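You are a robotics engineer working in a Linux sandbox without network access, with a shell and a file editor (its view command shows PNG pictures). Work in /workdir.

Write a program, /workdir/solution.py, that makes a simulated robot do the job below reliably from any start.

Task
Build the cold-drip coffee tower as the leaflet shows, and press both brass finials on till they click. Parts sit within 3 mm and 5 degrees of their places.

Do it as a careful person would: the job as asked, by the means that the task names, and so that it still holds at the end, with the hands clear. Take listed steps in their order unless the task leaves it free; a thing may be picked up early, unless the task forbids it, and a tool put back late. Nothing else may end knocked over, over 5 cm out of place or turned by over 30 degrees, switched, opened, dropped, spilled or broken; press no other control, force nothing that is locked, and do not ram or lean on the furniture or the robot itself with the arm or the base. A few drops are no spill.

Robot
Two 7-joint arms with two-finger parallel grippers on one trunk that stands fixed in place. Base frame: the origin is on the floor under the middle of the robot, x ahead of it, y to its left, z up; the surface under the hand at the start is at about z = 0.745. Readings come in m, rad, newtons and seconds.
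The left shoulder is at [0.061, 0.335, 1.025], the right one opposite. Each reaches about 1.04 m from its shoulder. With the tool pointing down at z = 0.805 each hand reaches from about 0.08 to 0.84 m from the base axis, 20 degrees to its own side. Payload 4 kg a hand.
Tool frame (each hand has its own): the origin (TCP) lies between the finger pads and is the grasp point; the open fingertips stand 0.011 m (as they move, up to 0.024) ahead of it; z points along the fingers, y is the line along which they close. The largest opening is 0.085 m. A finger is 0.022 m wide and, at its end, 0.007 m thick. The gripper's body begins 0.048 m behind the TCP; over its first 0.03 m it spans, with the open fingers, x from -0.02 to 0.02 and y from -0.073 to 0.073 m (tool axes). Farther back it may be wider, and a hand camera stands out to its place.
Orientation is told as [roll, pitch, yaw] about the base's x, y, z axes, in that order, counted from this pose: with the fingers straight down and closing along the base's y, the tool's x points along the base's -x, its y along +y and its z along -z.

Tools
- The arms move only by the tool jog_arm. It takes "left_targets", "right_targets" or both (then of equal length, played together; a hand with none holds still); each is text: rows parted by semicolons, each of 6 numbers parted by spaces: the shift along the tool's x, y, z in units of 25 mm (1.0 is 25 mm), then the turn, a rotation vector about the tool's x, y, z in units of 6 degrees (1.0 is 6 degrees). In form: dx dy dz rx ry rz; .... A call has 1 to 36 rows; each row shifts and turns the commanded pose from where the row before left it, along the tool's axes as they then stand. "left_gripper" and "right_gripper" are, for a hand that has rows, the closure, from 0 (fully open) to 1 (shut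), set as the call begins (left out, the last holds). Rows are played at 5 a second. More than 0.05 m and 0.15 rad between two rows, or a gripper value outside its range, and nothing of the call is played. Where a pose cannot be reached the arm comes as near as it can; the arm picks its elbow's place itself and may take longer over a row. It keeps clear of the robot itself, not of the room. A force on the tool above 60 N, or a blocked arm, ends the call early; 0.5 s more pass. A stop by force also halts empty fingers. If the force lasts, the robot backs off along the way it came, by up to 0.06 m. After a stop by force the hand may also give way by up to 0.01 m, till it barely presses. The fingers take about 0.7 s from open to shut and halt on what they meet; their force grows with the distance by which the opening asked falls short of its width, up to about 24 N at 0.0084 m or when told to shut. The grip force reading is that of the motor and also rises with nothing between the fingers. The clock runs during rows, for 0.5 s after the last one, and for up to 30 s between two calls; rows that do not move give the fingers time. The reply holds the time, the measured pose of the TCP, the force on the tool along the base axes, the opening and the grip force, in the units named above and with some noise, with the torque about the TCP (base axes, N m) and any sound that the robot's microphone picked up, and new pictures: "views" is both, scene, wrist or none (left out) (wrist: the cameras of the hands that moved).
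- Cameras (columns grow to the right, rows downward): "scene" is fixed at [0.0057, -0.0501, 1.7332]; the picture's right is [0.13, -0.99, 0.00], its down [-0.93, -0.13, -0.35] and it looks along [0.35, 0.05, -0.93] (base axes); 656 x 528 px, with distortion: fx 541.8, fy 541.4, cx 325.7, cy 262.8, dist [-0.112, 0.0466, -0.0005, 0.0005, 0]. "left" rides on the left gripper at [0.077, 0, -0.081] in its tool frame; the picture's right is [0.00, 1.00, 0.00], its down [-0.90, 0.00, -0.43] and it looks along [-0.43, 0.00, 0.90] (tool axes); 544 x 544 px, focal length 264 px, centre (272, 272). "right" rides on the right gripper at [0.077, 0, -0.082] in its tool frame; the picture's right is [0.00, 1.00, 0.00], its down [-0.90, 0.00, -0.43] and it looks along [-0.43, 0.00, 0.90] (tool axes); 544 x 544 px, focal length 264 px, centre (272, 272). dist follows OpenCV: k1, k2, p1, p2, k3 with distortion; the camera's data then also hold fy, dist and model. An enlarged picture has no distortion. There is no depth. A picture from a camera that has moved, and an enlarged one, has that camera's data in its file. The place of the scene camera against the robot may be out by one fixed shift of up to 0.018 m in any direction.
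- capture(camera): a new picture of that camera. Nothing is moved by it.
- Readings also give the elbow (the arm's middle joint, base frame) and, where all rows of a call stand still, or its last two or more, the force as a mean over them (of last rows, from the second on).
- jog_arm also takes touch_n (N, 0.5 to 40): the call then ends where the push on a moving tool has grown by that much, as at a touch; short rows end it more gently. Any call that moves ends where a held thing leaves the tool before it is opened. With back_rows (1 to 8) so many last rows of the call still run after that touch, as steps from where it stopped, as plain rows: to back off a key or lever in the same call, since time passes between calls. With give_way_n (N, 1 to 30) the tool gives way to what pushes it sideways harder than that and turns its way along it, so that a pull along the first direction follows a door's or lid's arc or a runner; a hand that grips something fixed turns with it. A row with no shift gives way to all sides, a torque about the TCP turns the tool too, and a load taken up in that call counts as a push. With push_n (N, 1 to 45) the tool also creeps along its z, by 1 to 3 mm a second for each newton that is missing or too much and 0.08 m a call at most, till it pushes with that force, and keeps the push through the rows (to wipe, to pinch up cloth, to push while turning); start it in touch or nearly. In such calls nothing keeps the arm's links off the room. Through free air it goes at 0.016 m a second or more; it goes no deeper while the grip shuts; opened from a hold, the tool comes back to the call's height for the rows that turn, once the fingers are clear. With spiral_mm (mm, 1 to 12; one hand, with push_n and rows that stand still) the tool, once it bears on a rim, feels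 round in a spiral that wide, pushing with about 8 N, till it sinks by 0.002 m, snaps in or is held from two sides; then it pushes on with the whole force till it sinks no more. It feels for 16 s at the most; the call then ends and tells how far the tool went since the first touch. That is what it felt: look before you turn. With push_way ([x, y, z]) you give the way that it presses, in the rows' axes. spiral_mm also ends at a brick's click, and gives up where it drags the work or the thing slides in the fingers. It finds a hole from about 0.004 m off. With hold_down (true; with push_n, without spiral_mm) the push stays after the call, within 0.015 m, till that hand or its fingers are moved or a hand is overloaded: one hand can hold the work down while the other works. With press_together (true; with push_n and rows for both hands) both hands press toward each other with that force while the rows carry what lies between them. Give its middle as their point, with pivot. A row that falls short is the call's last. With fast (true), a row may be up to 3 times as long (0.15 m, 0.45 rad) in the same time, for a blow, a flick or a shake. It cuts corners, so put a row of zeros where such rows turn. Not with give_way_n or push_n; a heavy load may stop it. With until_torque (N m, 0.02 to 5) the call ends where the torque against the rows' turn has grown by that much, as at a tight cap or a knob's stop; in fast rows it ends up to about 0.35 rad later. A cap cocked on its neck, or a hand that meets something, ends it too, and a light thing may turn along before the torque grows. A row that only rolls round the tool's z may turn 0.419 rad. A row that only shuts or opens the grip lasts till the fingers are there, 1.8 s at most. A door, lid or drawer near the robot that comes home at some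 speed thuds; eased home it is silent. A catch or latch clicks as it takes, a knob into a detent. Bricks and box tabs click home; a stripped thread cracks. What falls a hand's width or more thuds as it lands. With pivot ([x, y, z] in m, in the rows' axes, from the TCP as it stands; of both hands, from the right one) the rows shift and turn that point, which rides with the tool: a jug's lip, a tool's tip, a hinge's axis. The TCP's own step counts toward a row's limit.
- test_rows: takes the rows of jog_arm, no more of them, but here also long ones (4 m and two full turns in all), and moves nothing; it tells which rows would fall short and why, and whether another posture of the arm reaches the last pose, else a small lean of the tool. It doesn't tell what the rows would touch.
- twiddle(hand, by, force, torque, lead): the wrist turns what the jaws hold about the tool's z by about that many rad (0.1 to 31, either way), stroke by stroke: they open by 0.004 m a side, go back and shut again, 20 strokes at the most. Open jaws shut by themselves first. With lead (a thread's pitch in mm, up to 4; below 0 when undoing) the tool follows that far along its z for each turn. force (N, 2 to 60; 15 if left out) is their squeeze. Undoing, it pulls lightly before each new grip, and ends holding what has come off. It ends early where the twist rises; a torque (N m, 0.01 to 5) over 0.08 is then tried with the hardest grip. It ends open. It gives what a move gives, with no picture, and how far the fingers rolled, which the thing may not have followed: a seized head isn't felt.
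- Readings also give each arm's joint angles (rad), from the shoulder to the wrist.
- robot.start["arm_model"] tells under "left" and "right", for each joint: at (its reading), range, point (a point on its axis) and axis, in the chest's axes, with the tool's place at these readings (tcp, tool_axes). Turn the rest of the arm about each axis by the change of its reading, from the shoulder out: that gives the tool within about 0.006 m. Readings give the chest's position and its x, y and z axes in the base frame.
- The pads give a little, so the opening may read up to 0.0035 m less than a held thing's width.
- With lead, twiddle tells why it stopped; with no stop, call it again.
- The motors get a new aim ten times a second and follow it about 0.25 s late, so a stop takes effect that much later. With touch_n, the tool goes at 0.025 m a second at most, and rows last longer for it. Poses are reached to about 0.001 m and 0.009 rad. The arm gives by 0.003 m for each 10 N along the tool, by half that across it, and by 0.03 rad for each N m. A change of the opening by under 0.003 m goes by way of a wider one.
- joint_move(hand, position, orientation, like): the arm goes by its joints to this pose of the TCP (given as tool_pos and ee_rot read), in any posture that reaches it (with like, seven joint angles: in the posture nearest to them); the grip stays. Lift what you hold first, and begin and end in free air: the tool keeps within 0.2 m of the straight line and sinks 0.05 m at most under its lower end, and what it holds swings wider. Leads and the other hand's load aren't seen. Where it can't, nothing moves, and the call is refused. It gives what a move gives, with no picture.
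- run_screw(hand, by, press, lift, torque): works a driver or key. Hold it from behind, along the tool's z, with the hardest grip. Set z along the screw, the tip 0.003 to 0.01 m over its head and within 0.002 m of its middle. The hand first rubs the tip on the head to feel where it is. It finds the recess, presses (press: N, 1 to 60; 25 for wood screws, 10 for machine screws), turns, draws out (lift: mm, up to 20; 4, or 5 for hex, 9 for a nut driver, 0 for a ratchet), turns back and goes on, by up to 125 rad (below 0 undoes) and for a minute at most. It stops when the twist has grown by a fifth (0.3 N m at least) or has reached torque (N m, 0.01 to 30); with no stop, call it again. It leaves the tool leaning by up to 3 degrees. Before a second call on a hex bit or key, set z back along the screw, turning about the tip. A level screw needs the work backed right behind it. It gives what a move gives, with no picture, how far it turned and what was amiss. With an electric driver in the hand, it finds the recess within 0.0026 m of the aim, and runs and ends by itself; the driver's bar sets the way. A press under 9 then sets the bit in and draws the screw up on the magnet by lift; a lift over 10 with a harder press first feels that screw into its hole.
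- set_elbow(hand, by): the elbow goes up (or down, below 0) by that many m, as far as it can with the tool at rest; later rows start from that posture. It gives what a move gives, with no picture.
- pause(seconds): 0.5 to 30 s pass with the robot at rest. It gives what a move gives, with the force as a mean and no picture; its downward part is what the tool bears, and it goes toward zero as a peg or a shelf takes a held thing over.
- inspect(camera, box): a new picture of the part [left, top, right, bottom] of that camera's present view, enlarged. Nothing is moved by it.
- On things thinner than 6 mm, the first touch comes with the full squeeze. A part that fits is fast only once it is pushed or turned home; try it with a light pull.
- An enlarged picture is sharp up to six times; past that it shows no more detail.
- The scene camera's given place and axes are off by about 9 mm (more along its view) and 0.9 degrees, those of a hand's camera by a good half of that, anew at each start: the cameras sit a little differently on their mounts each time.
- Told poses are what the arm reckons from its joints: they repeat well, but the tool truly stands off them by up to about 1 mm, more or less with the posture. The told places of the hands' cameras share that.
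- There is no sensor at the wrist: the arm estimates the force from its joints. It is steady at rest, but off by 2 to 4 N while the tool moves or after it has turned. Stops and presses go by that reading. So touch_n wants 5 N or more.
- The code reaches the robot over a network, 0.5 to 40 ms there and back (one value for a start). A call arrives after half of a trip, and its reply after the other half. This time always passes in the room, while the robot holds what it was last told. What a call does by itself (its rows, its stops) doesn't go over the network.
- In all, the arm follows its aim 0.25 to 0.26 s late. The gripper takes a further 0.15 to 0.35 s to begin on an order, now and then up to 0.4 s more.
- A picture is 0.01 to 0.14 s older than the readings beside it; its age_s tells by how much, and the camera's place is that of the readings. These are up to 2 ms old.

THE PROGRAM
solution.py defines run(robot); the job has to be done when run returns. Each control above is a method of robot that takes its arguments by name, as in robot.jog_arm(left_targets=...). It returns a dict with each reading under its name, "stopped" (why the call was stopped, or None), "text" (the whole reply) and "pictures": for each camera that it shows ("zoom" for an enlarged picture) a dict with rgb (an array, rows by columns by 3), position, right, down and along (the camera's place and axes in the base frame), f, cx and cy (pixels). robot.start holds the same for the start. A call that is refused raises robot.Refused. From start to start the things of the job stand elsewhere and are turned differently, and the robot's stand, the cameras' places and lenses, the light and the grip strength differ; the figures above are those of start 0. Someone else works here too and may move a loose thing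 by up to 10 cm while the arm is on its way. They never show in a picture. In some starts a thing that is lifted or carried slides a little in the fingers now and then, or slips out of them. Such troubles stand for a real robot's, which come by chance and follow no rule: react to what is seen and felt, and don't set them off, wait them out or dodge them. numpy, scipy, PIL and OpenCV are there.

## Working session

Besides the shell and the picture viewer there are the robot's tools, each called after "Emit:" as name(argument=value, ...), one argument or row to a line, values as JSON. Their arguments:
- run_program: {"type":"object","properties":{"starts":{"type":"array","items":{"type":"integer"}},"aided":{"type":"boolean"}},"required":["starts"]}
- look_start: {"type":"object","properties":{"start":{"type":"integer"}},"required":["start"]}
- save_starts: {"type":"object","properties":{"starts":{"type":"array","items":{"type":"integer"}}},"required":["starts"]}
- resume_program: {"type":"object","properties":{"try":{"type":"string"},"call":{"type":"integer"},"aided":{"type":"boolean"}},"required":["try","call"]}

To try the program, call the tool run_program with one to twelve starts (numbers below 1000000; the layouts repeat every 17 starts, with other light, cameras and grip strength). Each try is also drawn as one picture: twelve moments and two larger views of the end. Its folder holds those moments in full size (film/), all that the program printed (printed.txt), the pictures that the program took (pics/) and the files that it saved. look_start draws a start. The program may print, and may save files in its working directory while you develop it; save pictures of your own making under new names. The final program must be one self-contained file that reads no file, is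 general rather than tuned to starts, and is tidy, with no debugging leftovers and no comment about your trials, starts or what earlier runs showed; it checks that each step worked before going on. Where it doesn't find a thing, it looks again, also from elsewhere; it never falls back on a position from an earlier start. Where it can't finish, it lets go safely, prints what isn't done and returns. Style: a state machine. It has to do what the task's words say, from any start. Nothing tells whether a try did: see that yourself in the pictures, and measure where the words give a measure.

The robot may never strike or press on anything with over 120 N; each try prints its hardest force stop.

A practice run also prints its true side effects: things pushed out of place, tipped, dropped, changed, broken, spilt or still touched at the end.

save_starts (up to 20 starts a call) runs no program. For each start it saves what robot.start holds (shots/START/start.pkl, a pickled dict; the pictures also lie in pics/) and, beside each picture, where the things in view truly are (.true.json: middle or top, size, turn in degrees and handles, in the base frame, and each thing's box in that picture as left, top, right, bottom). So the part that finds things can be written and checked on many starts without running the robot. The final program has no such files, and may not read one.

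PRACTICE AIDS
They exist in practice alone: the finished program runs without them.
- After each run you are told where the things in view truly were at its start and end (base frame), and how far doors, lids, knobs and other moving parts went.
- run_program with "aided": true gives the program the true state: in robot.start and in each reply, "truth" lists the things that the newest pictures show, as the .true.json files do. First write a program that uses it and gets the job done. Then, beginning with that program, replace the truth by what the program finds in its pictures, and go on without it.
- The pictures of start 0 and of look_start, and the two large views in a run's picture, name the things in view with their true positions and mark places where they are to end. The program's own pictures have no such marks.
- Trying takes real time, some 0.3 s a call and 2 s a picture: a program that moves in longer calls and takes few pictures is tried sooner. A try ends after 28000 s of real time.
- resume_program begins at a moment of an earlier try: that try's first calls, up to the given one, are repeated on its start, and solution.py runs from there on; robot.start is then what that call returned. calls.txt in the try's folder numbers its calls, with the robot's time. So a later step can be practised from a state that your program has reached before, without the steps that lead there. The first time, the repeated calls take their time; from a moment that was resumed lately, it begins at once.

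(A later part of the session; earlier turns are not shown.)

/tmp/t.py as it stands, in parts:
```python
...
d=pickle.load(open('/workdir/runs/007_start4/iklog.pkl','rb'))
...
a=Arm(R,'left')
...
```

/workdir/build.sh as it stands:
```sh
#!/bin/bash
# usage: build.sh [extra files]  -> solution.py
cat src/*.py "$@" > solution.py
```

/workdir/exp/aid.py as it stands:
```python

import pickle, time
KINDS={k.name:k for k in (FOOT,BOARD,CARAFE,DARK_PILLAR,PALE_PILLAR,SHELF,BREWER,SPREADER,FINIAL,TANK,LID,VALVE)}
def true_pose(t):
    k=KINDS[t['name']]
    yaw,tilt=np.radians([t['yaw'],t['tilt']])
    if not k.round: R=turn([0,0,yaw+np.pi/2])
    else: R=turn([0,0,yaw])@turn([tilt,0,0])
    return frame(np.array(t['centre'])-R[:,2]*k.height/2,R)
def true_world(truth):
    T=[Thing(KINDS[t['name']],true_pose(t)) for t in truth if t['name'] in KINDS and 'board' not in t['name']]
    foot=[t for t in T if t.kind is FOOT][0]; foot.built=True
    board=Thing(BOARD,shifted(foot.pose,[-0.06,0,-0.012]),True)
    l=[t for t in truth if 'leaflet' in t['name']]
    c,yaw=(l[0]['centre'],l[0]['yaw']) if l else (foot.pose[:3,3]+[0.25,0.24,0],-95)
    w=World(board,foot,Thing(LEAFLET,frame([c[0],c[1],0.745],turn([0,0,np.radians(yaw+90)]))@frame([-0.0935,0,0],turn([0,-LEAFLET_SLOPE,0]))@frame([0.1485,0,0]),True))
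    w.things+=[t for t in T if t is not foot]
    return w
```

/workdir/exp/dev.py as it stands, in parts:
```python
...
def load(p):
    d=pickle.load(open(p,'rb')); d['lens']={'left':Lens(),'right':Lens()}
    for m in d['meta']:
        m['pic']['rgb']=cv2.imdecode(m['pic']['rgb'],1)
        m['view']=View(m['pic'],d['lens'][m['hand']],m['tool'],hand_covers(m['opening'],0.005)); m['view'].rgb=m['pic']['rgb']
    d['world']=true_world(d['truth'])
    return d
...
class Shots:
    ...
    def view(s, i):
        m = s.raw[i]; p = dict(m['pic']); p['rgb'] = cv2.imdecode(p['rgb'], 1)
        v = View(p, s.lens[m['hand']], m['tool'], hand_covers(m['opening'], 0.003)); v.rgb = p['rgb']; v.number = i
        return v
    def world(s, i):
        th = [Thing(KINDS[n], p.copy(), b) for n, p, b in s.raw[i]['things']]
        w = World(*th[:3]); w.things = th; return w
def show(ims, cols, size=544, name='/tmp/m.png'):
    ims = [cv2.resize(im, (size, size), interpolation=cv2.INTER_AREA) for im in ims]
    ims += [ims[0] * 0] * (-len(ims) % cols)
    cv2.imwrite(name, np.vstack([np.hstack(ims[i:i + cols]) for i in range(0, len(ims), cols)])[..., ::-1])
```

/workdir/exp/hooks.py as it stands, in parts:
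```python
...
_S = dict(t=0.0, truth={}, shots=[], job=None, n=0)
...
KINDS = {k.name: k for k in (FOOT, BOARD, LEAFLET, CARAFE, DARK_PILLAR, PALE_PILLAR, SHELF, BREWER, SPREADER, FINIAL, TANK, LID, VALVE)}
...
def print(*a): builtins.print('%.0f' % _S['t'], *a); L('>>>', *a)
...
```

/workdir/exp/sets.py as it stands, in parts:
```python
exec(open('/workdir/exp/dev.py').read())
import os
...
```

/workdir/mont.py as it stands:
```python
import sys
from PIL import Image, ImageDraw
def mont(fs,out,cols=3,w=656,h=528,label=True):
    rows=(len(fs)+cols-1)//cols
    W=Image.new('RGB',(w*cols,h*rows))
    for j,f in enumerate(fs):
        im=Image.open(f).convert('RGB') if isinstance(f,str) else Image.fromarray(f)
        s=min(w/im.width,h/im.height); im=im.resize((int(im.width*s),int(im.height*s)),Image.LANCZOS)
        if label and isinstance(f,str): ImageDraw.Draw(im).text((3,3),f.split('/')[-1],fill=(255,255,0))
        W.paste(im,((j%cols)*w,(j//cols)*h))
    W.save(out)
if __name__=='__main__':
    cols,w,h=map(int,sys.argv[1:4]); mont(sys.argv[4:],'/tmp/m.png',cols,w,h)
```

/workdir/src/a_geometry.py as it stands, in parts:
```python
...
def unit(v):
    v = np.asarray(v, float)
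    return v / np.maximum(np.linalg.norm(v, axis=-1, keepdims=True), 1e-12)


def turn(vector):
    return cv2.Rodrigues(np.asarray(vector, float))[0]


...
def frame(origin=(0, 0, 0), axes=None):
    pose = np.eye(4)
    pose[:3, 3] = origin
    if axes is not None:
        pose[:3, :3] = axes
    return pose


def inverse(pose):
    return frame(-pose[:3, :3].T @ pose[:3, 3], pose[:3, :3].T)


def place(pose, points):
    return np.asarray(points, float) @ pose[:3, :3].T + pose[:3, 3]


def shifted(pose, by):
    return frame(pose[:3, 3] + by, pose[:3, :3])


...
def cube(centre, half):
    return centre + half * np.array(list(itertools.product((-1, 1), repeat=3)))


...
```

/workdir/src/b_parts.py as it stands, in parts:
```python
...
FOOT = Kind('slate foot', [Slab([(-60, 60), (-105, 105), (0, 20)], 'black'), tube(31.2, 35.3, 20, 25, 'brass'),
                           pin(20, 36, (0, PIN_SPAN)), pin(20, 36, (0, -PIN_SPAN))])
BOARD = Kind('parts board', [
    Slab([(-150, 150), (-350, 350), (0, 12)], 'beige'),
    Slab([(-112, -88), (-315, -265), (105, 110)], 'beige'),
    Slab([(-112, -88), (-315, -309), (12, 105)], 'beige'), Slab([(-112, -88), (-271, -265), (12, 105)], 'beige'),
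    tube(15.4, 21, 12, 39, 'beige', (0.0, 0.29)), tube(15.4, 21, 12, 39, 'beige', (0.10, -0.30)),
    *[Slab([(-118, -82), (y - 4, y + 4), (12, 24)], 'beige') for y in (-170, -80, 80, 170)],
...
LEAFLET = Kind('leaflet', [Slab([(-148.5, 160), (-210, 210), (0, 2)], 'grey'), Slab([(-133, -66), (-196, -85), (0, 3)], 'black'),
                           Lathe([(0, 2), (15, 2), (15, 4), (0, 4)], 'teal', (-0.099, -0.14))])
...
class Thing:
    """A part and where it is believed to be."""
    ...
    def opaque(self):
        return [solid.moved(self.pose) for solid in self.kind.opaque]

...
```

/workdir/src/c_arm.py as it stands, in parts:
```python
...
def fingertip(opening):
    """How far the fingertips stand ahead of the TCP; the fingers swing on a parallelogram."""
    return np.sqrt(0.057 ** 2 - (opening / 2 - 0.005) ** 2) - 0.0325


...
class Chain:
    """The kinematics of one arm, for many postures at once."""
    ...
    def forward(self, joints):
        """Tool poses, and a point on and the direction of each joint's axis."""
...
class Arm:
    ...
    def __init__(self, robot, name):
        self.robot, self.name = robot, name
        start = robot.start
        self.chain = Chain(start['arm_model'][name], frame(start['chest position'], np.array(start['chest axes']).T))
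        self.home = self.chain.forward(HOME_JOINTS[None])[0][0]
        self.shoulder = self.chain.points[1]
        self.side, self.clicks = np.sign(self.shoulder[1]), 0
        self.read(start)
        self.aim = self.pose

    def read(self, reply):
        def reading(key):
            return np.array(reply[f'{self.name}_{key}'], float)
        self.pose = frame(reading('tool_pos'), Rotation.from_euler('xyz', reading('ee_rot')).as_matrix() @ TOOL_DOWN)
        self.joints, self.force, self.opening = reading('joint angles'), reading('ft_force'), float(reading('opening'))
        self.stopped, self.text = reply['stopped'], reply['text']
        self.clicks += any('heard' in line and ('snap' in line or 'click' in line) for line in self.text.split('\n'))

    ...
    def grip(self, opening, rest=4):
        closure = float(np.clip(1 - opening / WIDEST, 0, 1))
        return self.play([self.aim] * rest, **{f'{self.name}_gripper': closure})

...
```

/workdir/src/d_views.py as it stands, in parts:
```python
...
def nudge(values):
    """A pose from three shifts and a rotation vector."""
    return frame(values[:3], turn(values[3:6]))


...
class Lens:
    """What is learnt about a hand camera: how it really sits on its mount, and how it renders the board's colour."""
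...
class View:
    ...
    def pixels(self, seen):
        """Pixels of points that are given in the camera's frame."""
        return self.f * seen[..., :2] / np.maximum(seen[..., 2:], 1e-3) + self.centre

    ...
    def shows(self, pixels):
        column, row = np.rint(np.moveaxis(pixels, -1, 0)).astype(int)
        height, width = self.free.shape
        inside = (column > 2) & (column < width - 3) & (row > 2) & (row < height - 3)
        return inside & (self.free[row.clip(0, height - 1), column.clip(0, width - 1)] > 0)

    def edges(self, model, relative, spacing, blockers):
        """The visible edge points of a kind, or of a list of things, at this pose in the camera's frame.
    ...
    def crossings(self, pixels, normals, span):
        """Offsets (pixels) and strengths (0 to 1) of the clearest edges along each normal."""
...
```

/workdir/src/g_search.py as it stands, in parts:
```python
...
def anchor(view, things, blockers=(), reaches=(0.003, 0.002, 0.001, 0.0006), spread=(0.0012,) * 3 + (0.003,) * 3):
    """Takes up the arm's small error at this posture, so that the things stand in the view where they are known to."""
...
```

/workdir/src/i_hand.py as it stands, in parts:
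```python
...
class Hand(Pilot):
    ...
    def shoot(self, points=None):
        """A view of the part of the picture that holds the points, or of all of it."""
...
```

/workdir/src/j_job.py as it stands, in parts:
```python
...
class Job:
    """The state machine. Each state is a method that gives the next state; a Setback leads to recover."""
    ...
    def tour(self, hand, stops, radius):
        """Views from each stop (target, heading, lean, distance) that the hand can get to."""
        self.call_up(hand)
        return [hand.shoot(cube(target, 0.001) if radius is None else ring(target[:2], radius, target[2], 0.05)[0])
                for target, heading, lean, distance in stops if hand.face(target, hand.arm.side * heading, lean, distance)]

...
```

View /tmp/m.png

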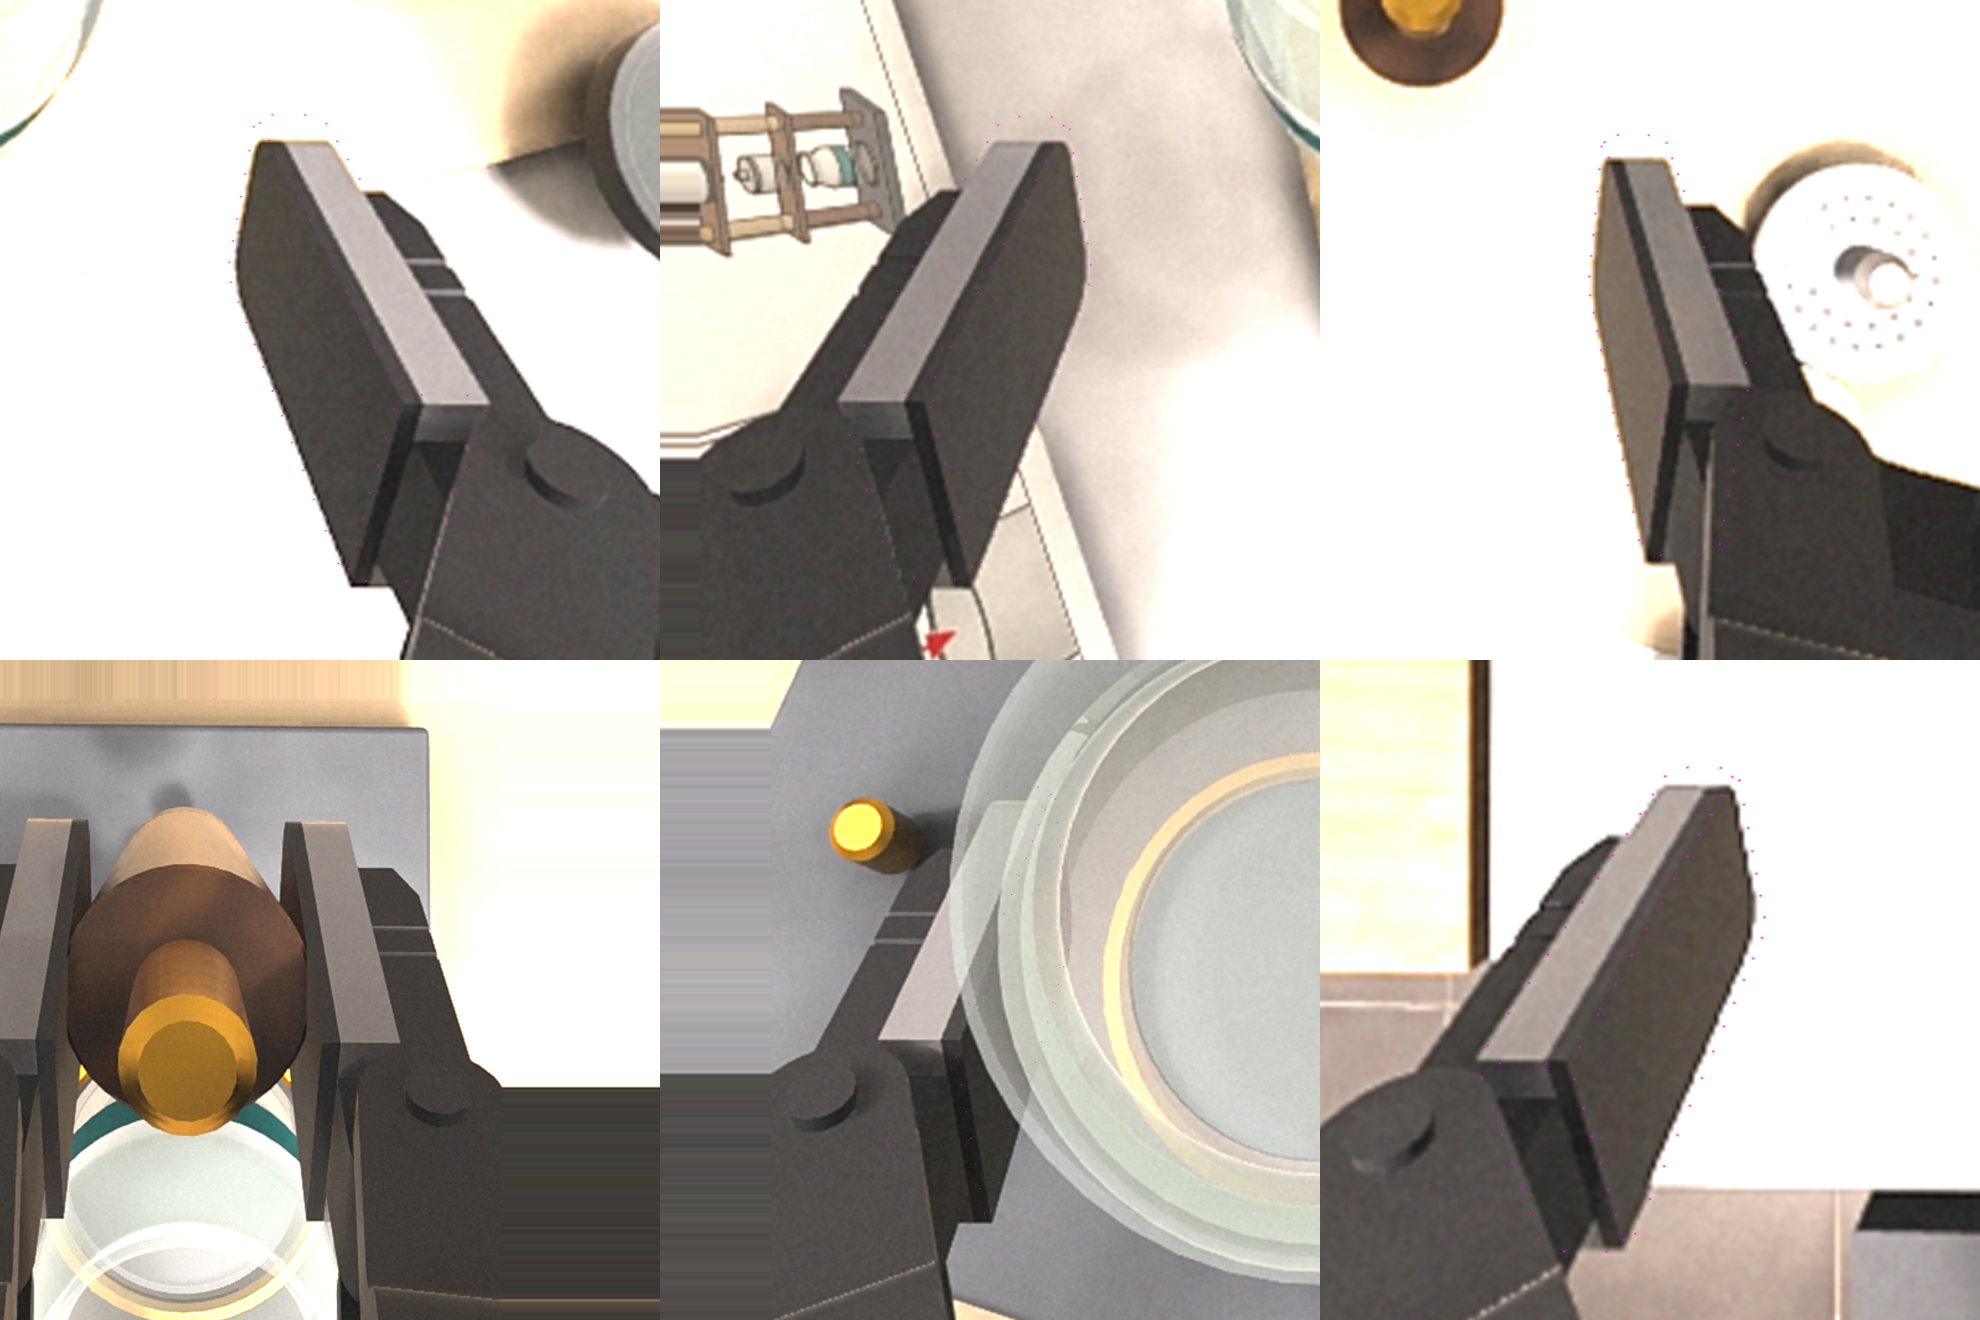

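```bash
cd /workdir && cat exp/sets.py; cat > /tmp/a.py <<'EOF'
exec(open('/workdir/exp/dev.py').read())
from scipy.optimize import least_squares
S=Shots('012')
def segs(o,d):
    h,t=o/2,fingertip(o); yi,yo,zb,zf,y0=d
    out=[]
    for s in (-1,1):
        out+=[((.011,s*(h+yi),t-zb+.001),(.011,s*(h+yi),t-.005)),((.011,s*(h+yo),t-zb+.001),(.011,s*(h+yo),t-.005)),
              ((.011,s*(h+yi+.001),t-zb),(.011,s*(h+yo-.001),t-zb)),((.011,s*(h+yi+.001),t-zf),(.011,s*(h+yo-.001),t-zf)),((-.011,s*(h+y0),t-zb+.002),(-.011,s*(h+y0),t-.006))]
    return np.array(out)
def pts(o,d):
    sg=segs(o,d); sh=np.linspace(0,1,8)[None,:,None]
    return (sg[:,:1]+sh*(sg[:,1:]-sg[:,:1])).reshape(-1,3), np.repeat(unit(sg[:,1]-sg[:,0]),8,0)
seats={'left':nudge(np.r_[np.array([-0.6,-0.1,-4.0])/1000,np.radians([-0.37,-0.33,-0.51])]),'right':nudge(np.r_[np.array([3.3,-3.1,-6])/1000,np.radians([-0.11,0.67,-0.24])])}
for h in seats:
    S.lens[h].seat=seats[h]
    vs=[(S.view(i),S.raw[i]['opening']) for i in range(56) if S.raw[i]['hand']==h and S.raw[i]['load'] is None and S.raw[i]['pic']['f']<420]
    x=np.r_[np.zeros(6),0.0013,0.0076,0.0375,0.0023,0]; x0=x.copy()
    for reach in (3,2,1.5,1):
        data=[]
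        for v,o in vs:
            v.free[:]=1
            p,dr=pts(o,x[6:]); rel=inverse(v.told@seats[h]@nudge(x[:6]))@v.tool
            px=v.pixels(place(rel,p)); n=unit(v.pixels(place(rel,p+1e-4*dr))-px)@[[0,1],[-1,0]]
            off,st=v.crossings(px,n,6); sc=st*np.exp(-0.5*(off/reach)**2); j=sc.argmax(1); r=np.arange(len(j))
            ok=(sc[r,j]>0.3)&v.shows(px)
            data.append((v,o,ok,px+off[r,j][:,None]*n,n))
        def res(x):
            return np.concatenate([((v.pixels(place(inverse(v.told@seats[h]@nudge(x[:6]))@v.tool,pts(o,x[6:])[0]))-px)*n).sum(1)[ok] for v,o,ok,px,n in data]+[(x-x0)/np.r_[[0.0003]*3,[0.0003]*3,[0.003]*5]])
        r=least_squares(res,x,x_scale=1e-3,loss='soft_l1',f_scale=0.3); x=r.x
    print(h,len(vs),sorted(set(round(o,3) for v,o in vs)),'rms px %.2f'%r.fun.std(),x*1000,sum(d[2].sum() for d in data))
EOF
python3 /tmp/a.py
```

```text
exec(open('/workdir/exp/dev.py').read())
import os
SETS=['011_start17','011_start35','011_start53','011_start71','011_start5','011_start9','011_start10','011_start11','008_start13','008_start16']
def err(a,b):
    return np.r_[(a.middle()-b.middle())*1000,np.degrees(angle_between(a.pose[:3,2],b.pose[:3,2]) if a.kind.round else turn_of(a.pose[:3,:3]@b.pose[:3,:3].T)[2])].round(1)
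def prepared(name):
    """data with calibrated, anchored views and a found world"""
    d=load(f'/workdir/runs/{name}/data.pkl'); d['meta']=[m for m in d['meta'] if m['label'] in('home','survey','calib')]
    c=f'/tmp/prep_{name}.pkl'
    if not os.path.exists(c):
        w,a,b=find_fixtures([m['view'] for m in d['meta'] if m['label']=='home'])
        F=[calibrate(d['lens'][h],[m['view'] for m in d['meta'] if m['hand']==h],w)[0] for h in ('left','right')]
        w.foot.pose=between(*F,[0.5])[0]
        V=[m['view'] for m in d['meta']]
        w.board.pose=w.foot.pose@frame((-0.06,0,-0.012))
        refit(w.board,V,w.foot.opaque(),(0.005,0.005,0.0003),(1e-4,1e-4,0.02),(0.005,0.003,0.002,0.001))
        for v in V: anchor(v,[w.foot,w.board])
        refit(w.leaflet,V,(),(0.03,0.03,0.001),(0.001,0.001,0.2),(0.02,0.012,0.008,0.005,0.003,0.002))
        pickle.dump(([t.pose for t in w.things],[(l.seat,l.tint) for l in d['lens'].values()],[v.drift for v in V]),open(c,'wb'))
    P,L,D=pickle.load(open(c,'rb'))
    d['found']=World(*[Thing(k,p,True) for k,p in zip((BOARD,FOOT,LEAFLET),P)])
    for l,x in zip(d['lens'].values(),L): l.seat,l.tint=x
    for m,x in zip(d['meta'],D): m['view'].drift=x
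    return d
left 12 [0.04, 0.076, 0.085] rms px 0.70 [ 0.26 -0.32 -0.06  0.04  0.01 -0.05  1.52  6.76 37.33  3.57  0.3 ] 519
right 15 [0.04, 0.072, 0.085] rms px 0.65 [ 0.36  0.79  0.08  0.   -0.01 -0.02  0.42  7.16 38.76  3.65  0.46] 654
```

```bash
cd /workdir && cat > exp/finger.py <<'EOF'

def _fingers(self, views=()):
    for hand in self.hands[::-1]:
        self.tour(hand, [(place(self.world.board.pose, (0.12, hand.arm.side * 0.42, 0.015)), 0, 0, 0.4)], 0.2)
        for o in (0.085, 0.065, 0.045, 0.025, 0.012):
            hand.arm.grip(o)
            _S['state'] = 'fingers'
            hand.shoot(place(hand.arm.pose, cube((0, 0, 0.003), np.array([0.016, o / 2 + 0.014, 0.026]))))
        _S['state'] = 'x'
        hand.arm.grip(0.085)
Job.survey = _fingers
EOF
./build.sh exp/hooks.py exp/finger.py
```

```text
(no output)
```

Emit:
run_program(
  starts=[17,35,53,71,5],
  aided=true,
)

```text
start 17: the program ran to its end; ended at 143 s after 109 calls; force stops 0; side effects: none; picture: runs/013_start17/film.png
truly, at the start (base frame, m): carafe middle [0.507, 0.274, 0.807], turned 99.0 degrees; long dark pillar middle [0.49, 0.195, 0.832], turned -90.0 degrees; short pale pillar middle [0.49, -0.185, 0.82], turned -90.0 degrees; tower shelf middle [0.285, 0.1, 0.774], turned -90.0 degrees; long dark pillar middle [0.49, 0.135, 0.832], turned -90.0 degrees; short pale pillar middle [0.49, -0.245, 0.82], turned -90.0 degrees; tower shelf middle [0.285, -0.15, 0.774], turned -90.0 degrees; short brew cylinder middle [0.365, 0.334, 0.782], turned -126.0 degrees; drip spreader middle [0.371, 0.22, 0.77], turned -117.0 degrees; tall water tank middle [0.559, -0.095, 0.804], turned -85.0 degrees; tank lid middle [0.436, -0.343, 0.766], turned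 -31.0 degrees; drip valve rod middle [0.285, -0.315, 0.816], turned -90.0 degrees; brass finial middle [0.551, -0.257, 0.757], turned -1.0 degrees; brass finial middle [0.567, -0.297, 0.757], turned 166.0 degrees; slate foot middle [0.445, -0.025, 0.775], turned -90.0 degrees; beige parts board middle [0.385, -0.025, 0.8], turned -90.0 degrees
truly, at the end (base frame, m): carafe middle [0.507, 0.274, 0.807], turned 99.0 degrees; long dark pillar middle [0.49, 0.195, 0.832], turned -90.0 degrees; short pale pillar middle [0.49, -0.185, 0.82], turned -90.0 degrees; tower shelf middle [0.285, 0.1, 0.774], turned -90.0 degrees; long dark pillar middle [0.49, 0.135, 0.832], turned -90.0 degrees; short pale pillar middle [0.49, -0.245, 0.82], turned -90.0 degrees; tower shelf middle [0.285, -0.15, 0.774], turned -90.0 degrees; short brew cylinder middle [0.365, 0.334, 0.782], turned -126.0 degrees; drip spreader middle [0.371, 0.22, 0.77], turned -117.0 degrees; tall water tank middle [0.559, -0.095, 0.804], turned -85.0 degrees; tank lid middle [0.436, -0.343, 0.766], turned -31.0 degrees; drip valve rod middle [0.285, -0.315, 0.816], turned -90.0 degrees; brass finial middle [0.551, -0.257, 0.757], turned -1.0 degrees; brass finial middle [0.567, -0.297, 0.757], turned 166.0 degrees; drip tower leaflet middle [0.715, 0.208, 0.878], turned -79.0 degrees

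start 35: the program ran to its end; ended at 131 s after 109 calls; force stops 0; side effects: none; picture: runs/013_start35/film.png
truly, at the start (base frame, m): carafe middle [0.553, 0.333, 0.807], turned -131.0 degrees; long dark pillar middle [0.54, 0.245, 0.832], turned -90.0 degrees; short pale pillar middle [0.54, -0.135, 0.82], turned -90.0 degrees; tower shelf middle [0.335, 0.15, 0.774], turned -90.0 degrees; long dark pillar middle [0.54, 0.185, 0.832], turned -90.0 degrees; short pale pillar middle [0.54, -0.195, 0.82], turned -90.0 degrees; tower shelf middle [0.335, -0.1, 0.774], turned -90.0 degrees; short brew cylinder middle [0.38, 0.445, 0.77], turned 5.0 degrees; drip spreader middle [0.486, 0.194, 0.77], turned -7.0 degrees; tall water tank middle [0.404, -0.365, 0.804], turned -114.0 degrees; tank lid middle [0.579, -0.355, 0.754], turned 124.0 degrees; drip valve rod middle [0.335, -0.265, 0.816], turned -90.0 degrees; brass finial middle [0.421, -0.143, 0.769], turned 142.0 degrees; brass finial middle [0.3, -0.288, 0.769], turned 173.0 degrees; slate foot middle [0.495, 0.025, 0.775], turned -90.0 degrees; beige parts board middle [0.435, 0.025, 0.8], turned -90.0 degrees
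truly, at the end (base frame, m): carafe middle [0.553, 0.333, 0.807], turned -131.0 degrees; long dark pillar middle [0.54, 0.245, 0.832], turned -90.0 degrees; short pale pillar middle [0.54, -0.135, 0.82], turned -90.0 degrees; tower shelf middle [0.335, 0.15, 0.774], turned -90.0 degrees; long dark pillar middle [0.54, 0.185, 0.832], turned -90.0 degrees; short pale pillar middle [0.54, -0.195, 0.82], turned -90.0 degrees; tower shelf middle [0.335, -0.1, 0.774], turned -90.0 degrees; short brew cylinder middle [0.38, 0.445, 0.77], turned 5.0 degrees; drip spreader middle [0.486, 0.194, 0.77], turned -7.0 degrees; tall water tank middle [0.404, -0.365, 0.804], turned -114.0 degrees; tank lid middle [0.579, -0.355, 0.754], turned 124.0 degrees; drip valve rod middle [0.335, -0.265, 0.816], turned -90.0 degrees; brass finial middle [0.421, -0.143, 0.769], turned 142.0 degrees; brass finial middle [0.3, -0.288, 0.769], turned 173.0 degrees; drip tower leaflet middle [0.778, 0.271, 0.878], turned -102.0 degrees

start 53: the program ran to its end; ended at 120 s after 105 calls; force stops 0; side effects: none; picture: runs/013_start53/film.png
truly, at the start (base frame, m): carafe middle [0.442, 0.279, 0.807], turned -66.0 degrees; long dark pillar middle [0.49, 0.195, 0.832], turned -90.0 degrees; short pale pillar middle [0.49, -0.185, 0.82], turned -90.0 degrees; tower shelf middle [0.285, 0.1, 0.774], turned -90.0 degrees; long dark pillar middle [0.49, 0.135, 0.832], turned -90.0 degrees; short pale pillar middle [0.49, -0.245, 0.82], turned -90.0 degrees; tower shelf middle [0.285, -0.15, 0.774], turned -90.0 degrees; short brew cylinder middle [0.318, 0.274, 0.794], turned 160.0 degrees; drip spreader middle [0.411, 0.169, 0.77], turned -63.0 degrees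; tall water tank middle [0.416, -0.276, 0.816], turned -151.0 degrees; tank lid middle [0.589, -0.309, 0.754], turned -91.0 degrees; drip valve rod middle [0.285, -0.315, 0.816], turned -90.0 degrees; brass finial middle [0.213, -0.142, 0.756], turned -92.0 degrees; brass finial middle [0.358, -0.187, 0.769], turned -152.0 degrees; drip tower leaflet middle [0.706, 0.178, 0.878], turned -104.0 degrees; slate foot middle [0.445, -0.025, 0.775], turned -90.0 degrees
truly, at the end (base frame, m): carafe middle [0.442, 0.279, 0.807], turned -66.0 degrees; long dark pillar middle [0.49, 0.195, 0.832], turned -90.0 degrees; short pale pillar middle [0.49, -0.185, 0.82], turned -90.0 degrees; tower shelf middle [0.285, 0.1, 0.774], turned -90.0 degrees; long dark pillar middle [0.49, 0.135, 0.832], turned -90.0 degrees; short pale pillar middle [0.49, -0.245, 0.82], turned -90.0 degrees; tower shelf middle [0.285, -0.15, 0.774], turned -90.0 degrees; short brew cylinder middle [0.318, 0.274, 0.794], turned 160.0 degrees; drip spreader middle [0.411, 0.169, 0.77], turned -63.0 degrees; tall water tank middle [0.416, -0.276, 0.816], turned -151.0 degrees; tank lid middle [0.589, -0.309, 0.754], turned -91.0 degrees; drip valve rod middle [0.285, -0.315, 0.816], turned -90.0 degrees; brass finial middle [0.213, -0.142, 0.756], turned -92.0 degrees; brass finial middle [0.358, -0.187, 0.769], turned -152.0 degrees; drip tower leaflet middle [0.706, 0.178, 0.878], turned -104.0 degrees

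start 71: the program ran to its end; ended at 121 s after 106 calls; force stops 0; side effects: none; picture: runs/013_start71/film.png
truly, at the start (base frame, m): carafe middle [0.466, 0.408, 0.775], turned 7.0 degrees; long dark pillar middle [0.49, 0.195, 0.832], turned -90.0 degrees; short pale pillar middle [0.49, -0.185, 0.82], turned -90.0 degrees; tower shelf middle [0.285, 0.1, 0.774], turned -90.0 degrees; long dark pillar middle [0.49, 0.135, 0.832], turned -90.0 degrees; short pale pillar middle [0.49, -0.245, 0.82], turned -90.0 degrees; tower shelf middle [0.285, -0.15, 0.774], turned -90.0 degrees; short brew cylinder middle [0.286, 0.243, 0.794], turned 110.0 degrees; drip spreader middle [0.416, 0.197, 0.77], turned 76.0 degrees; tall water tank middle [0.573, -0.153, 0.804], turned 124.0 degrees; tank lid middle [0.282, -0.415, 0.754], turned 142.0 degrees; drip valve rod middle [0.285, -0.315, 0.816], turned -90.0 degrees; brass finial middle [0.39, -0.395, 0.757], turned 9.0 degrees; brass finial middle [0.343, -0.235, 0.769], turned 12.0 degrees; drip tower leaflet middle [0.71, 0.132, 0.878], turned -93.0 degrees; slate foot middle [0.445, -0.025, 0.775], turned -90.0 degrees
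truly, at the end (base frame, m): carafe middle [0.466, 0.408, 0.775], turned 7.0 degrees; long dark pillar middle [0.49, 0.195, 0.832], turned -90.0 degrees; short pale pillar middle [0.49, -0.185, 0.82], turned -90.0 degrees; tower shelf middle [0.285, 0.1, 0.774], turned -90.0 degrees; long dark pillar middle [0.49, 0.135, 0.832], turned -90.0 degrees; short pale pillar middle [0.49, -0.245, 0.82], turned -90.0 degrees; tower shelf middle [0.285, -0.15, 0.774], turned -90.0 degrees; short brew cylinder middle [0.286, 0.243, 0.794], turned 110.0 degrees; drip spreader middle [0.416, 0.197, 0.77], turned 76.0 degrees; tall water tank middle [0.573, -0.153, 0.804], turned 124.0 degrees; tank lid middle [0.282, -0.415, 0.754], turned 142.0 degrees; drip valve rod middle [0.285, -0.315, 0.816], turned -90.0 degrees; brass finial middle [0.39, -0.395, 0.757], turned 9.0 degrees; brass finial middle [0.343, -0.235, 0.769], turned 12.0 degrees; drip tower leaflet middle [0.71, 0.132, 0.878], turned -93.0 degrees

start 5: the program ran to its end; ended at 122 s after 105 calls; force stops 0; side effects: none; picture: runs/013_start5/film.png
truly, at the start (base frame, m): carafe middle [0.376, 0.311, 0.795], turned -39.0 degrees; long dark pillar middle [0.49, 0.145, 0.832], turned -90.0 degrees; short pale pillar middle [0.49, -0.235, 0.82], turned -90.0 degrees; tower shelf middle [0.285, 0.05, 0.774], turned -90.0 degrees; long dark pillar middle [0.49, 0.085, 0.832], turned -90.0 degrees; short pale pillar middle [0.49, -0.295, 0.82], turned -90.0 degrees; tower shelf middle [0.285, -0.2, 0.774], turned -90.0 degrees; short brew cylinder middle [0.31, 0.212, 0.794], turned -68.0 degrees; drip spreader middle [0.408, 0.145, 0.77], turned -9.0 degrees; tall water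 tank middle [0.56, -0.14, 0.804], turned 161.0 degrees; tank lid middle [0.31, -0.447, 0.761], turned -85.0 degrees; drip valve rod middle [0.285, -0.365, 0.816], turned -90.0 degrees; brass finial middle [0.378, -0.439, 0.757], turned 133.0 degrees; brass finial middle [0.48, -0.446, 0.757], turned -121.0 degrees; drip tower leaflet middle [0.673, 0.206, 0.878], turned -84.0 degrees; slate foot middle [0.445, -0.075, 0.775], turned -90.0 degrees
truly, at the end (base frame, m): carafe middle [0.376, 0.311, 0.795], turned -39.0 degrees; long dark pillar middle [0.49, 0.145, 0.832], turned -90.0 degrees; short pale pillar middle [0.49, -0.235, 0.82], turned -90.0 degrees; tower shelf middle [0.285, 0.05, 0.774], turned -90.0 degrees; long dark pillar middle [0.49, 0.085, 0.832], turned -90.0 degrees; short pale pillar middle [0.49, -0.295, 0.82], turned -90.0 degrees; tower shelf middle [0.285, -0.2, 0.774], turned -90.0 degrees; short brew cylinder middle [0.31, 0.212, 0.794], turned -68.0 degrees; drip spreader middle [0.408, 0.145, 0.77], turned -9.0 degrees; tall water tank middle [0.56, -0.14, 0.804], turned 161.0 degrees; tank lid middle [0.31, -0.447, 0.761], turned -85.0 degrees; drip valve rod middle [0.285, -0.365, 0.816], turned -90.0 degrees; brass finial middle [0.378, -0.439, 0.757], turned 133.0 degrees; brass finial middle [0.48, -0.446, 0.757], turned -121.0 degrees; drip tower leaflet middle [0.673, 0.206, 0.878], turned -84.0 degrees
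```

```bash
cd /workdir && grep -h "calibrate\|escape\|viewp" runs/013_*/log.txt; cat > /tmp/a.py <<'EOF'
exec(open('/workdir/exp/dev.py').read())
from scipy.optimize import least_squares
st=pickle.load(open('shots/0/start.pkl','rb'))
def pts(o,d):
    h,t=o/2,fingertip(o); yi,yo,zb,zf,y0=d
    out=[]
    for s in (-1,1):
        out+=[((.011,s*(h+yi),t-zb+.001),(.011,s*(h+yi),t-.006)),((.011,s*(h+yo),t-zb+.001),(.011,s*(h+yo),t-.006)),
              ((.011,s*(h+yi+.001),t-zb),(.011,s*(h+yo-.001),t-zb)),((.011,s*(h+yi+.001),t-zf),(.011,s*(h+yo-.001),t-zf)),((-.011,s*(h+y0),t-zb+.002),(-.011,s*(h+y0),t-.007))]
    sg=np.array(out); sh=np.linspace(0,1,8)[None,:,None]
    return (sg[:,:1]+sh*(sg[:,1:]-sg[:,:1])).reshape(-1,3), np.repeat(unit(sg[:,1]-sg[:,0]),8,0)
ims=[]
for run,foot in (('17',(.445,-.025)),('35',(.495,.025)),('53',(.445,-.025)),('71',(.445,-.025)),('5/',(.445,-.075))):
  S=Shots('013_start'+run.strip('/')) if run!='5/' else None
  if S is None:
      S=Shots.__new__(Shots); S.raw=pickle.load(open('runs/013_start5/shots.pkl','rb')); S.lens={'left':Lens(),'right':Lens()}
      for m in S.raw: S.lens[m['hand']].seat=m['seat']
  tf=frame((*foot,0.757)); things=[Thing(FOOT,tf),Thing(BOARD,shifted(tf,[-0.06,0,-0.012]))]
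  for h in ('left','right'):
    ch=Chain(st['arm_model'][h], frame(st['chest position'], np.array(st['chest axes']).T))
    far=[]
    for i,m in enumerate(S.raw):
        if m['hand']==h and m['state']!='fingers':
            v=S.view(i); w=true_world(S.raw[0]['truth']+[t for t in S.raw[1]['truth']]); bl=w.opaque(w.things[:2])
            s=anchor(v,things,bl,(0.006,0.004,0.003,0.002,0.001,0.0006,0.0006),(0.003,)*3+(0.008,)*3)
            p,px,n=v.edges(things,inverse(v.pose),0.01,bl)
            if s<0.5: continue
            off,sg=v.crossings(px,n,3); j=np.abs(off+99*(sg<0.3)).argmin(1); o=off[np.arange(len(j)),j]; ok=(sg[np.arange(len(j)),j]>0.3)&(np.abs(o)<1.5)
            _,P,A=ch.forward(m['joints'][None]); far.append((v,p[ok],(px+o[:,None]*n)[ok],n[ok],P[0],A[0]))
    def farres(x):
        r=[]
        for v,p,px,n,P,A in far:
            s=place(inverse(frame(np.cross(P,A).T@x[6:13],turn(A.T@x[6:13]))@v.told@nudge(x[:6])),p)
            r.append(((v.pixels(s)-px)*n).sum(1)*s[:,2]/v.f*1000)
        return np.concatenate(r+[x[6:13]/0.003*2])
    x=least_squares(farres,np.zeros(13),x_scale=1e-3,loss='soft_l1',f_scale=0.5).x; xf=x.copy()
    x=np.r_[x,0.0013,0.0072,0.038,0.0035,0.0003]
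    vs=[(S.view(i),m['opening']) for i,m in enumerate(S.raw) if m['hand']==h and m['state']=='fingers']
    for reach in (8,5,3,2,1.5):
        data=[]
        for v,o in vs:
            v.free[:]=1
            p,dr=pts(o,x[13:]); rel=inverse(v.told@nudge(x[:6]))@v.tool
            px=v.pixels(place(rel,p)); n=unit(v.pixels(place(rel,p+1e-4*dr))-px)@[[0,1],[-1,0]]
            off,sg=v.crossings(px,n,int(2*reach)+3); sc=sg*np.exp(-0.5*(off/reach)**2); j=sc.argmax(1); r=np.arange(len(j))
            data.append((v,o,(sc[r,j]>0.2)&v.shows(px),px+off[r,j][:,None]*n,n))
        def near(x): return [((v.pixels(place(inverse(v.told@nudge(x[:6]))@v.tool,pts(o,x[13:])[0]))-px)*n).sum(1)*ok*110/v.f for v,o,ok,px,n in data]
        x0=np.r_[0.0013,0.0072,0.038,0.0035,0.0003]
        x=least_squares(lambda x:np.concatenate([farres(x),3*np.concatenate(near(x)),(x[13:]-x0)/(0.00003 if reach>2 else 0.003)]),x,x_scale=1e-3,loss='soft_l1',f_scale=0.5).x
    print(run,h,'far seat',xf[:3]*1000,np.degrees(xf[3:6]),'joint',x[:3]*1000,np.degrees(x[3:6]),'dims',x[13:]*1000,'rms',np.concatenate(near(x)).std().round(2))
    if run=='17':
        for (v,o),r in zip(vs,near(x)):
            print('   ',o,r.reshape(10,8).mean(1))
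            im=np.clip(v.rgb*2.,0,255).astype('u1')
            for u,w_ in v.pixels(place(inverse(v.told@nudge(x[:6]))@v.tool,pts(o,x[13:])[0])): cv2.circle(im,(int(round(u)),int(round(w_))),1,(255,0,255),-1)
            ims.append(im)
show(ims,5,390)
EOF
python3 /tmp/a.py
```

```text
   43   escape left
   54   calibrate 0.64 [446.3 -25.1 756.1]
   71   calibrate 0.65 [445.7 -24.3 756. ]
   89   calibrate 0.72 [446.4 -19.7 758.7]
  108   calibrate 0.55 [446.  -21.4 758.2]
   36   calibrate 0.63 [497.2  24.5 755.8]
   51   calibrate 0.62 [494.9  25.  755.4]
   74   calibrate 0.72 [495.9  27.6 757.7]
   95   calibrate 0.69 [495.4  26.  758.5]
   36   calibrate 0.64 [445.9 -77.  755.2]
   50   calibrate 0.64 [445.  -75.1 756.2]
   71   calibrate 0.69 [445.7 -75.1 758.4]
   87   calibrate 0.66 [445.  -75.5 758.2]
   38   calibrate 0.64 [446.5 -26.4 755.8]
   52   calibrate 0.65 [446.  -25.2 755.5]
   70   calibrate 0.67 [446.1 -23.6 758.4]
   86   calibrate 0.64 [445.1 -24.8 759.2]
   39   calibrate 0.59 [445.2 -25.  756.4]
   52   calibrate 0.62 [444.6 -24.9 755.5]
   71   calibrate 0.70 [445.3 -24.7 757.2]
   86   calibrate 0.67 [444.9 -25.2 757.6]Traceback (most recent call last):
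  File "/tmp/a.py", line 24, in <module>
    v=S.view(i); w=true_world(S.raw[0]['truth']+[t for t in S.raw[1]['truth']]); bl=w.opaque(w.things[:2])
                   ~~~~~~~~~~^^^^^^^^^^^^^^^^^^^^^^^^^^^^^^^^^^^^^^^^^^^^^^^^^^
  File "/workdir/exp/aid.py", line 12, in true_world
    foot=[t for t in T if t.kind is FOOT][0]; foot.built=True
         ~~~~~~~~~~~~~~~~~~~~~~~~~~~~~~~~^^^
IndexError: list index out of range
```

View /tmp/m.png

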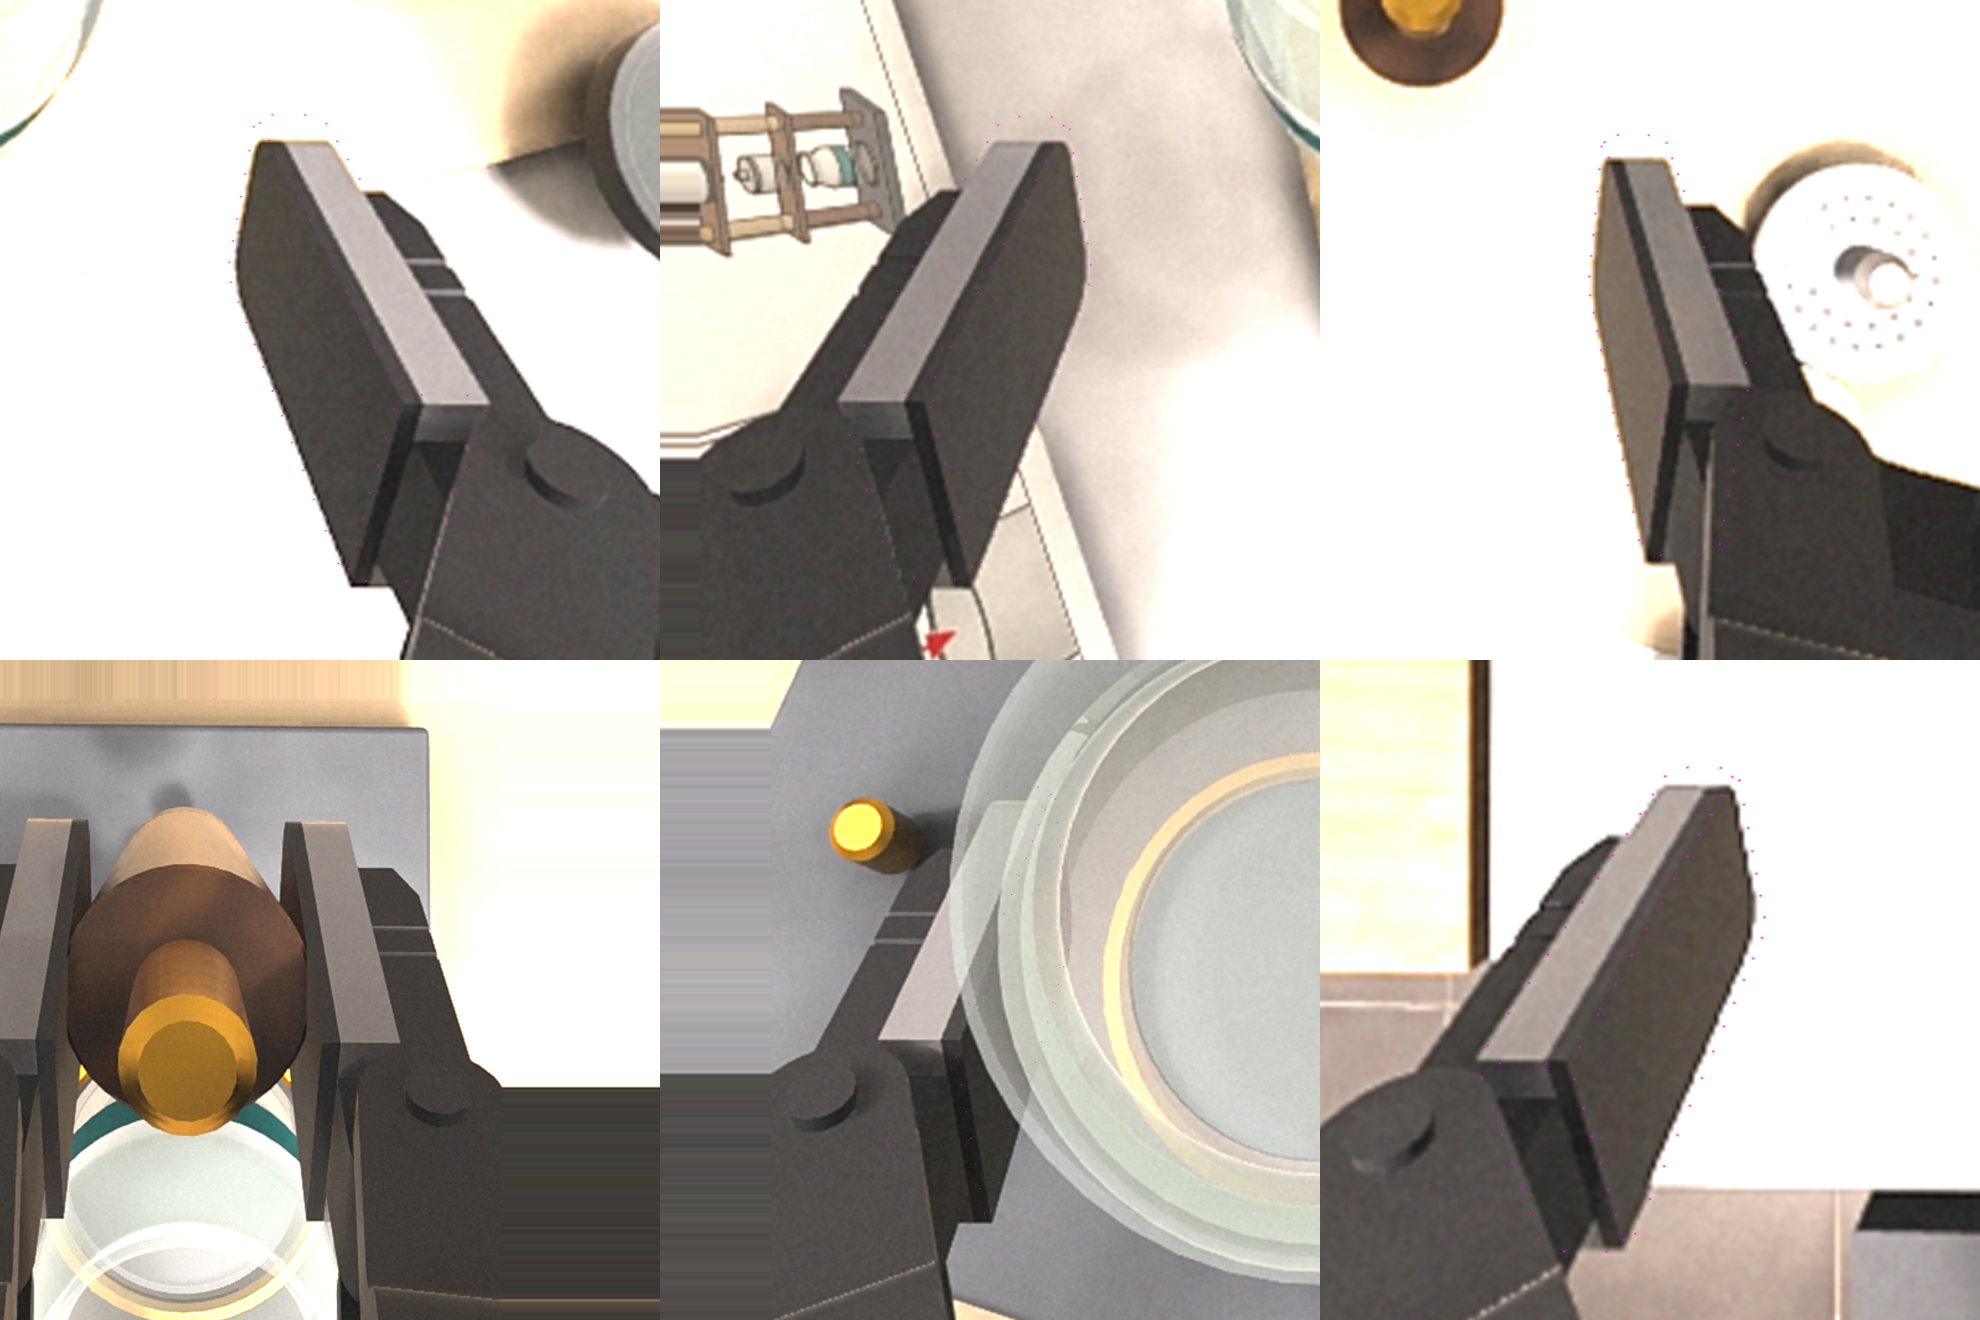

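```bash
cd /workdir && python3 - <<'EOF'
s=open('/tmp/a.py').read()
s=s.replace("w=true_world(S.raw[0]['truth']+[t for t in S.raw[1]['truth']]); bl=w.opaque(w.things[:2])","bl=[o for t in m['truth'] if t['name'] in KINDS and KINDS[t['name']] not in (FOOT,BOARD,LEAFLET) for o in Thing(KINDS[t['name']],true_pose(t)).opaque()]")
open('/tmp/a.py','w').write(s)
EOF
python3 /tmp/a.py
```

```text
17 left far seat [-0.28  0.39 -4.76] [-0.35 -0.36 -0.69] joint [-0.63  1.11 -4.5 ] [-0.24 -0.35 -0.54] dims [ 1.69  6.8  38.52  4.39  0.17] rms 0.15
    0.0852 [ 0.02  0.06 -0.35 -0.25  0.09 -0.12 -0.24  0.51  0.1  -0.1 ]
    0.0652 [ 0.02  0.03 -0.11 -0.09  0.06 -0.09 -0.11  0.17  0.1  -0.06]
    0.0452 [-0.05 -0.07  0.12  0.11  0.02 -0.04 -0.01 -0.08 -0.08  0.  ]
    0.0252 [ 0.04  0.01  0.12  0.03  0.03  0.04  0.07 -0.11 -0.06  0.13]
    0.0124 [-0.18 -0.18  0.28  0.14 -0.11  0.1   0.14 -0.25 -0.15  0.15]
17 right far seat [ 3.1  -1.94 -7.04] [ 0.02  0.74 -0.16] joint [ 2.55 -2.38 -6.92] [-0.    1.07 -1.14] dims [ 0.92  6.57 38.03  5.58  0.01] rms 0.18
    0.0852 [ 0.19 -0.08  0.08 -0.1  -0.19 -0.27  0.16  0.1   0.16 -0.03]
    0.0652 [-0.01  0.03 -0.03 -0.19 -0.05 -0.09  0.27 -0.04 -0.16  0.09]
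    0.0452 [-0.22  0.41  0.01 -0.03  0.17  0.11 -0.05  0.01 -0.38  0.24]
    0.0252 [ 0.02  0.12  0.    0.07  0.16  0.03 -0.08  0.    0.    0.01]
    0.012 [-0.14  0.    0.03 -0.    0.27 -0.05  0.   -0.01  0.   -0.01]
35 left far seat [-0.99 -2.55 10.87] [ 0.13 -0.25 -0.08] joint [-1.32 -2.   11.04] [ 0.22 -0.25  0.1 ] dims [ 1.74  6.96 38.25  4.09  0.24] rms 0.2
35 right far seat [-5.89 -4.54 -6.68] [ 0.07 -0.06  0.32] joint [-4.44 -5.01 -6.79] [ 0.02 -0.25  0.35] dims [ 1.54  6.63 40.03  6.13  0.05] rms 0.09
53 left far seat [ 0.97  0.5  -1.46] [ 0.31 -0.04 -0.63] joint [ 0.29  1.08 -1.2 ] [ 0.4   0.03 -0.55] dims [ 1.88  7.08 38.8   4.54  0.34] rms 0.16
53 right far seat [-1.73  8.44  6.34] [-0.33  0.27  0.  ] joint [-0.86  7.37  6.15] [-0.46  0.15 -0.02] dims [ 1.54  6.65 38.02  1.96  0.11] rms 0.11
71 left far seat [ 1.44 -0.06  5.47] [ 0.35 -0.46  0.36] joint [1.52 0.28 5.56] [ 0.4  -0.48  0.41] dims [ 1.58  6.76 38.29  4.55  0.15] rms 0.16
71 right far seat [-2.7   3.94 -4.22] [-0.05  0.18 -0.23] joint [-3.29  3.68 -4.33] [-0.09  0.28 -0.32] dims [ 1.57  6.67 39.51  5.69  0.1 ] rms 0.1
5/ left far seat [-2.25  2.73 -5.72] [-0.05 -0.56 -0.  ] joint [-3.63  2.72 -5.66] [-0.03 -0.4   0.02] dims [ 1.5   6.59 38.94  5.31  0.07] rms 0.14
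5/ right far seat [ 5.01 -5.88  2.38] [ 0.44  0.23 -0.25] joint [ 5.56 -5.92  2.42] [ 0.45  0.18 -0.4 ] dims [ 1.68  6.79 39.51  5.2   0.19] rms 0.19
```

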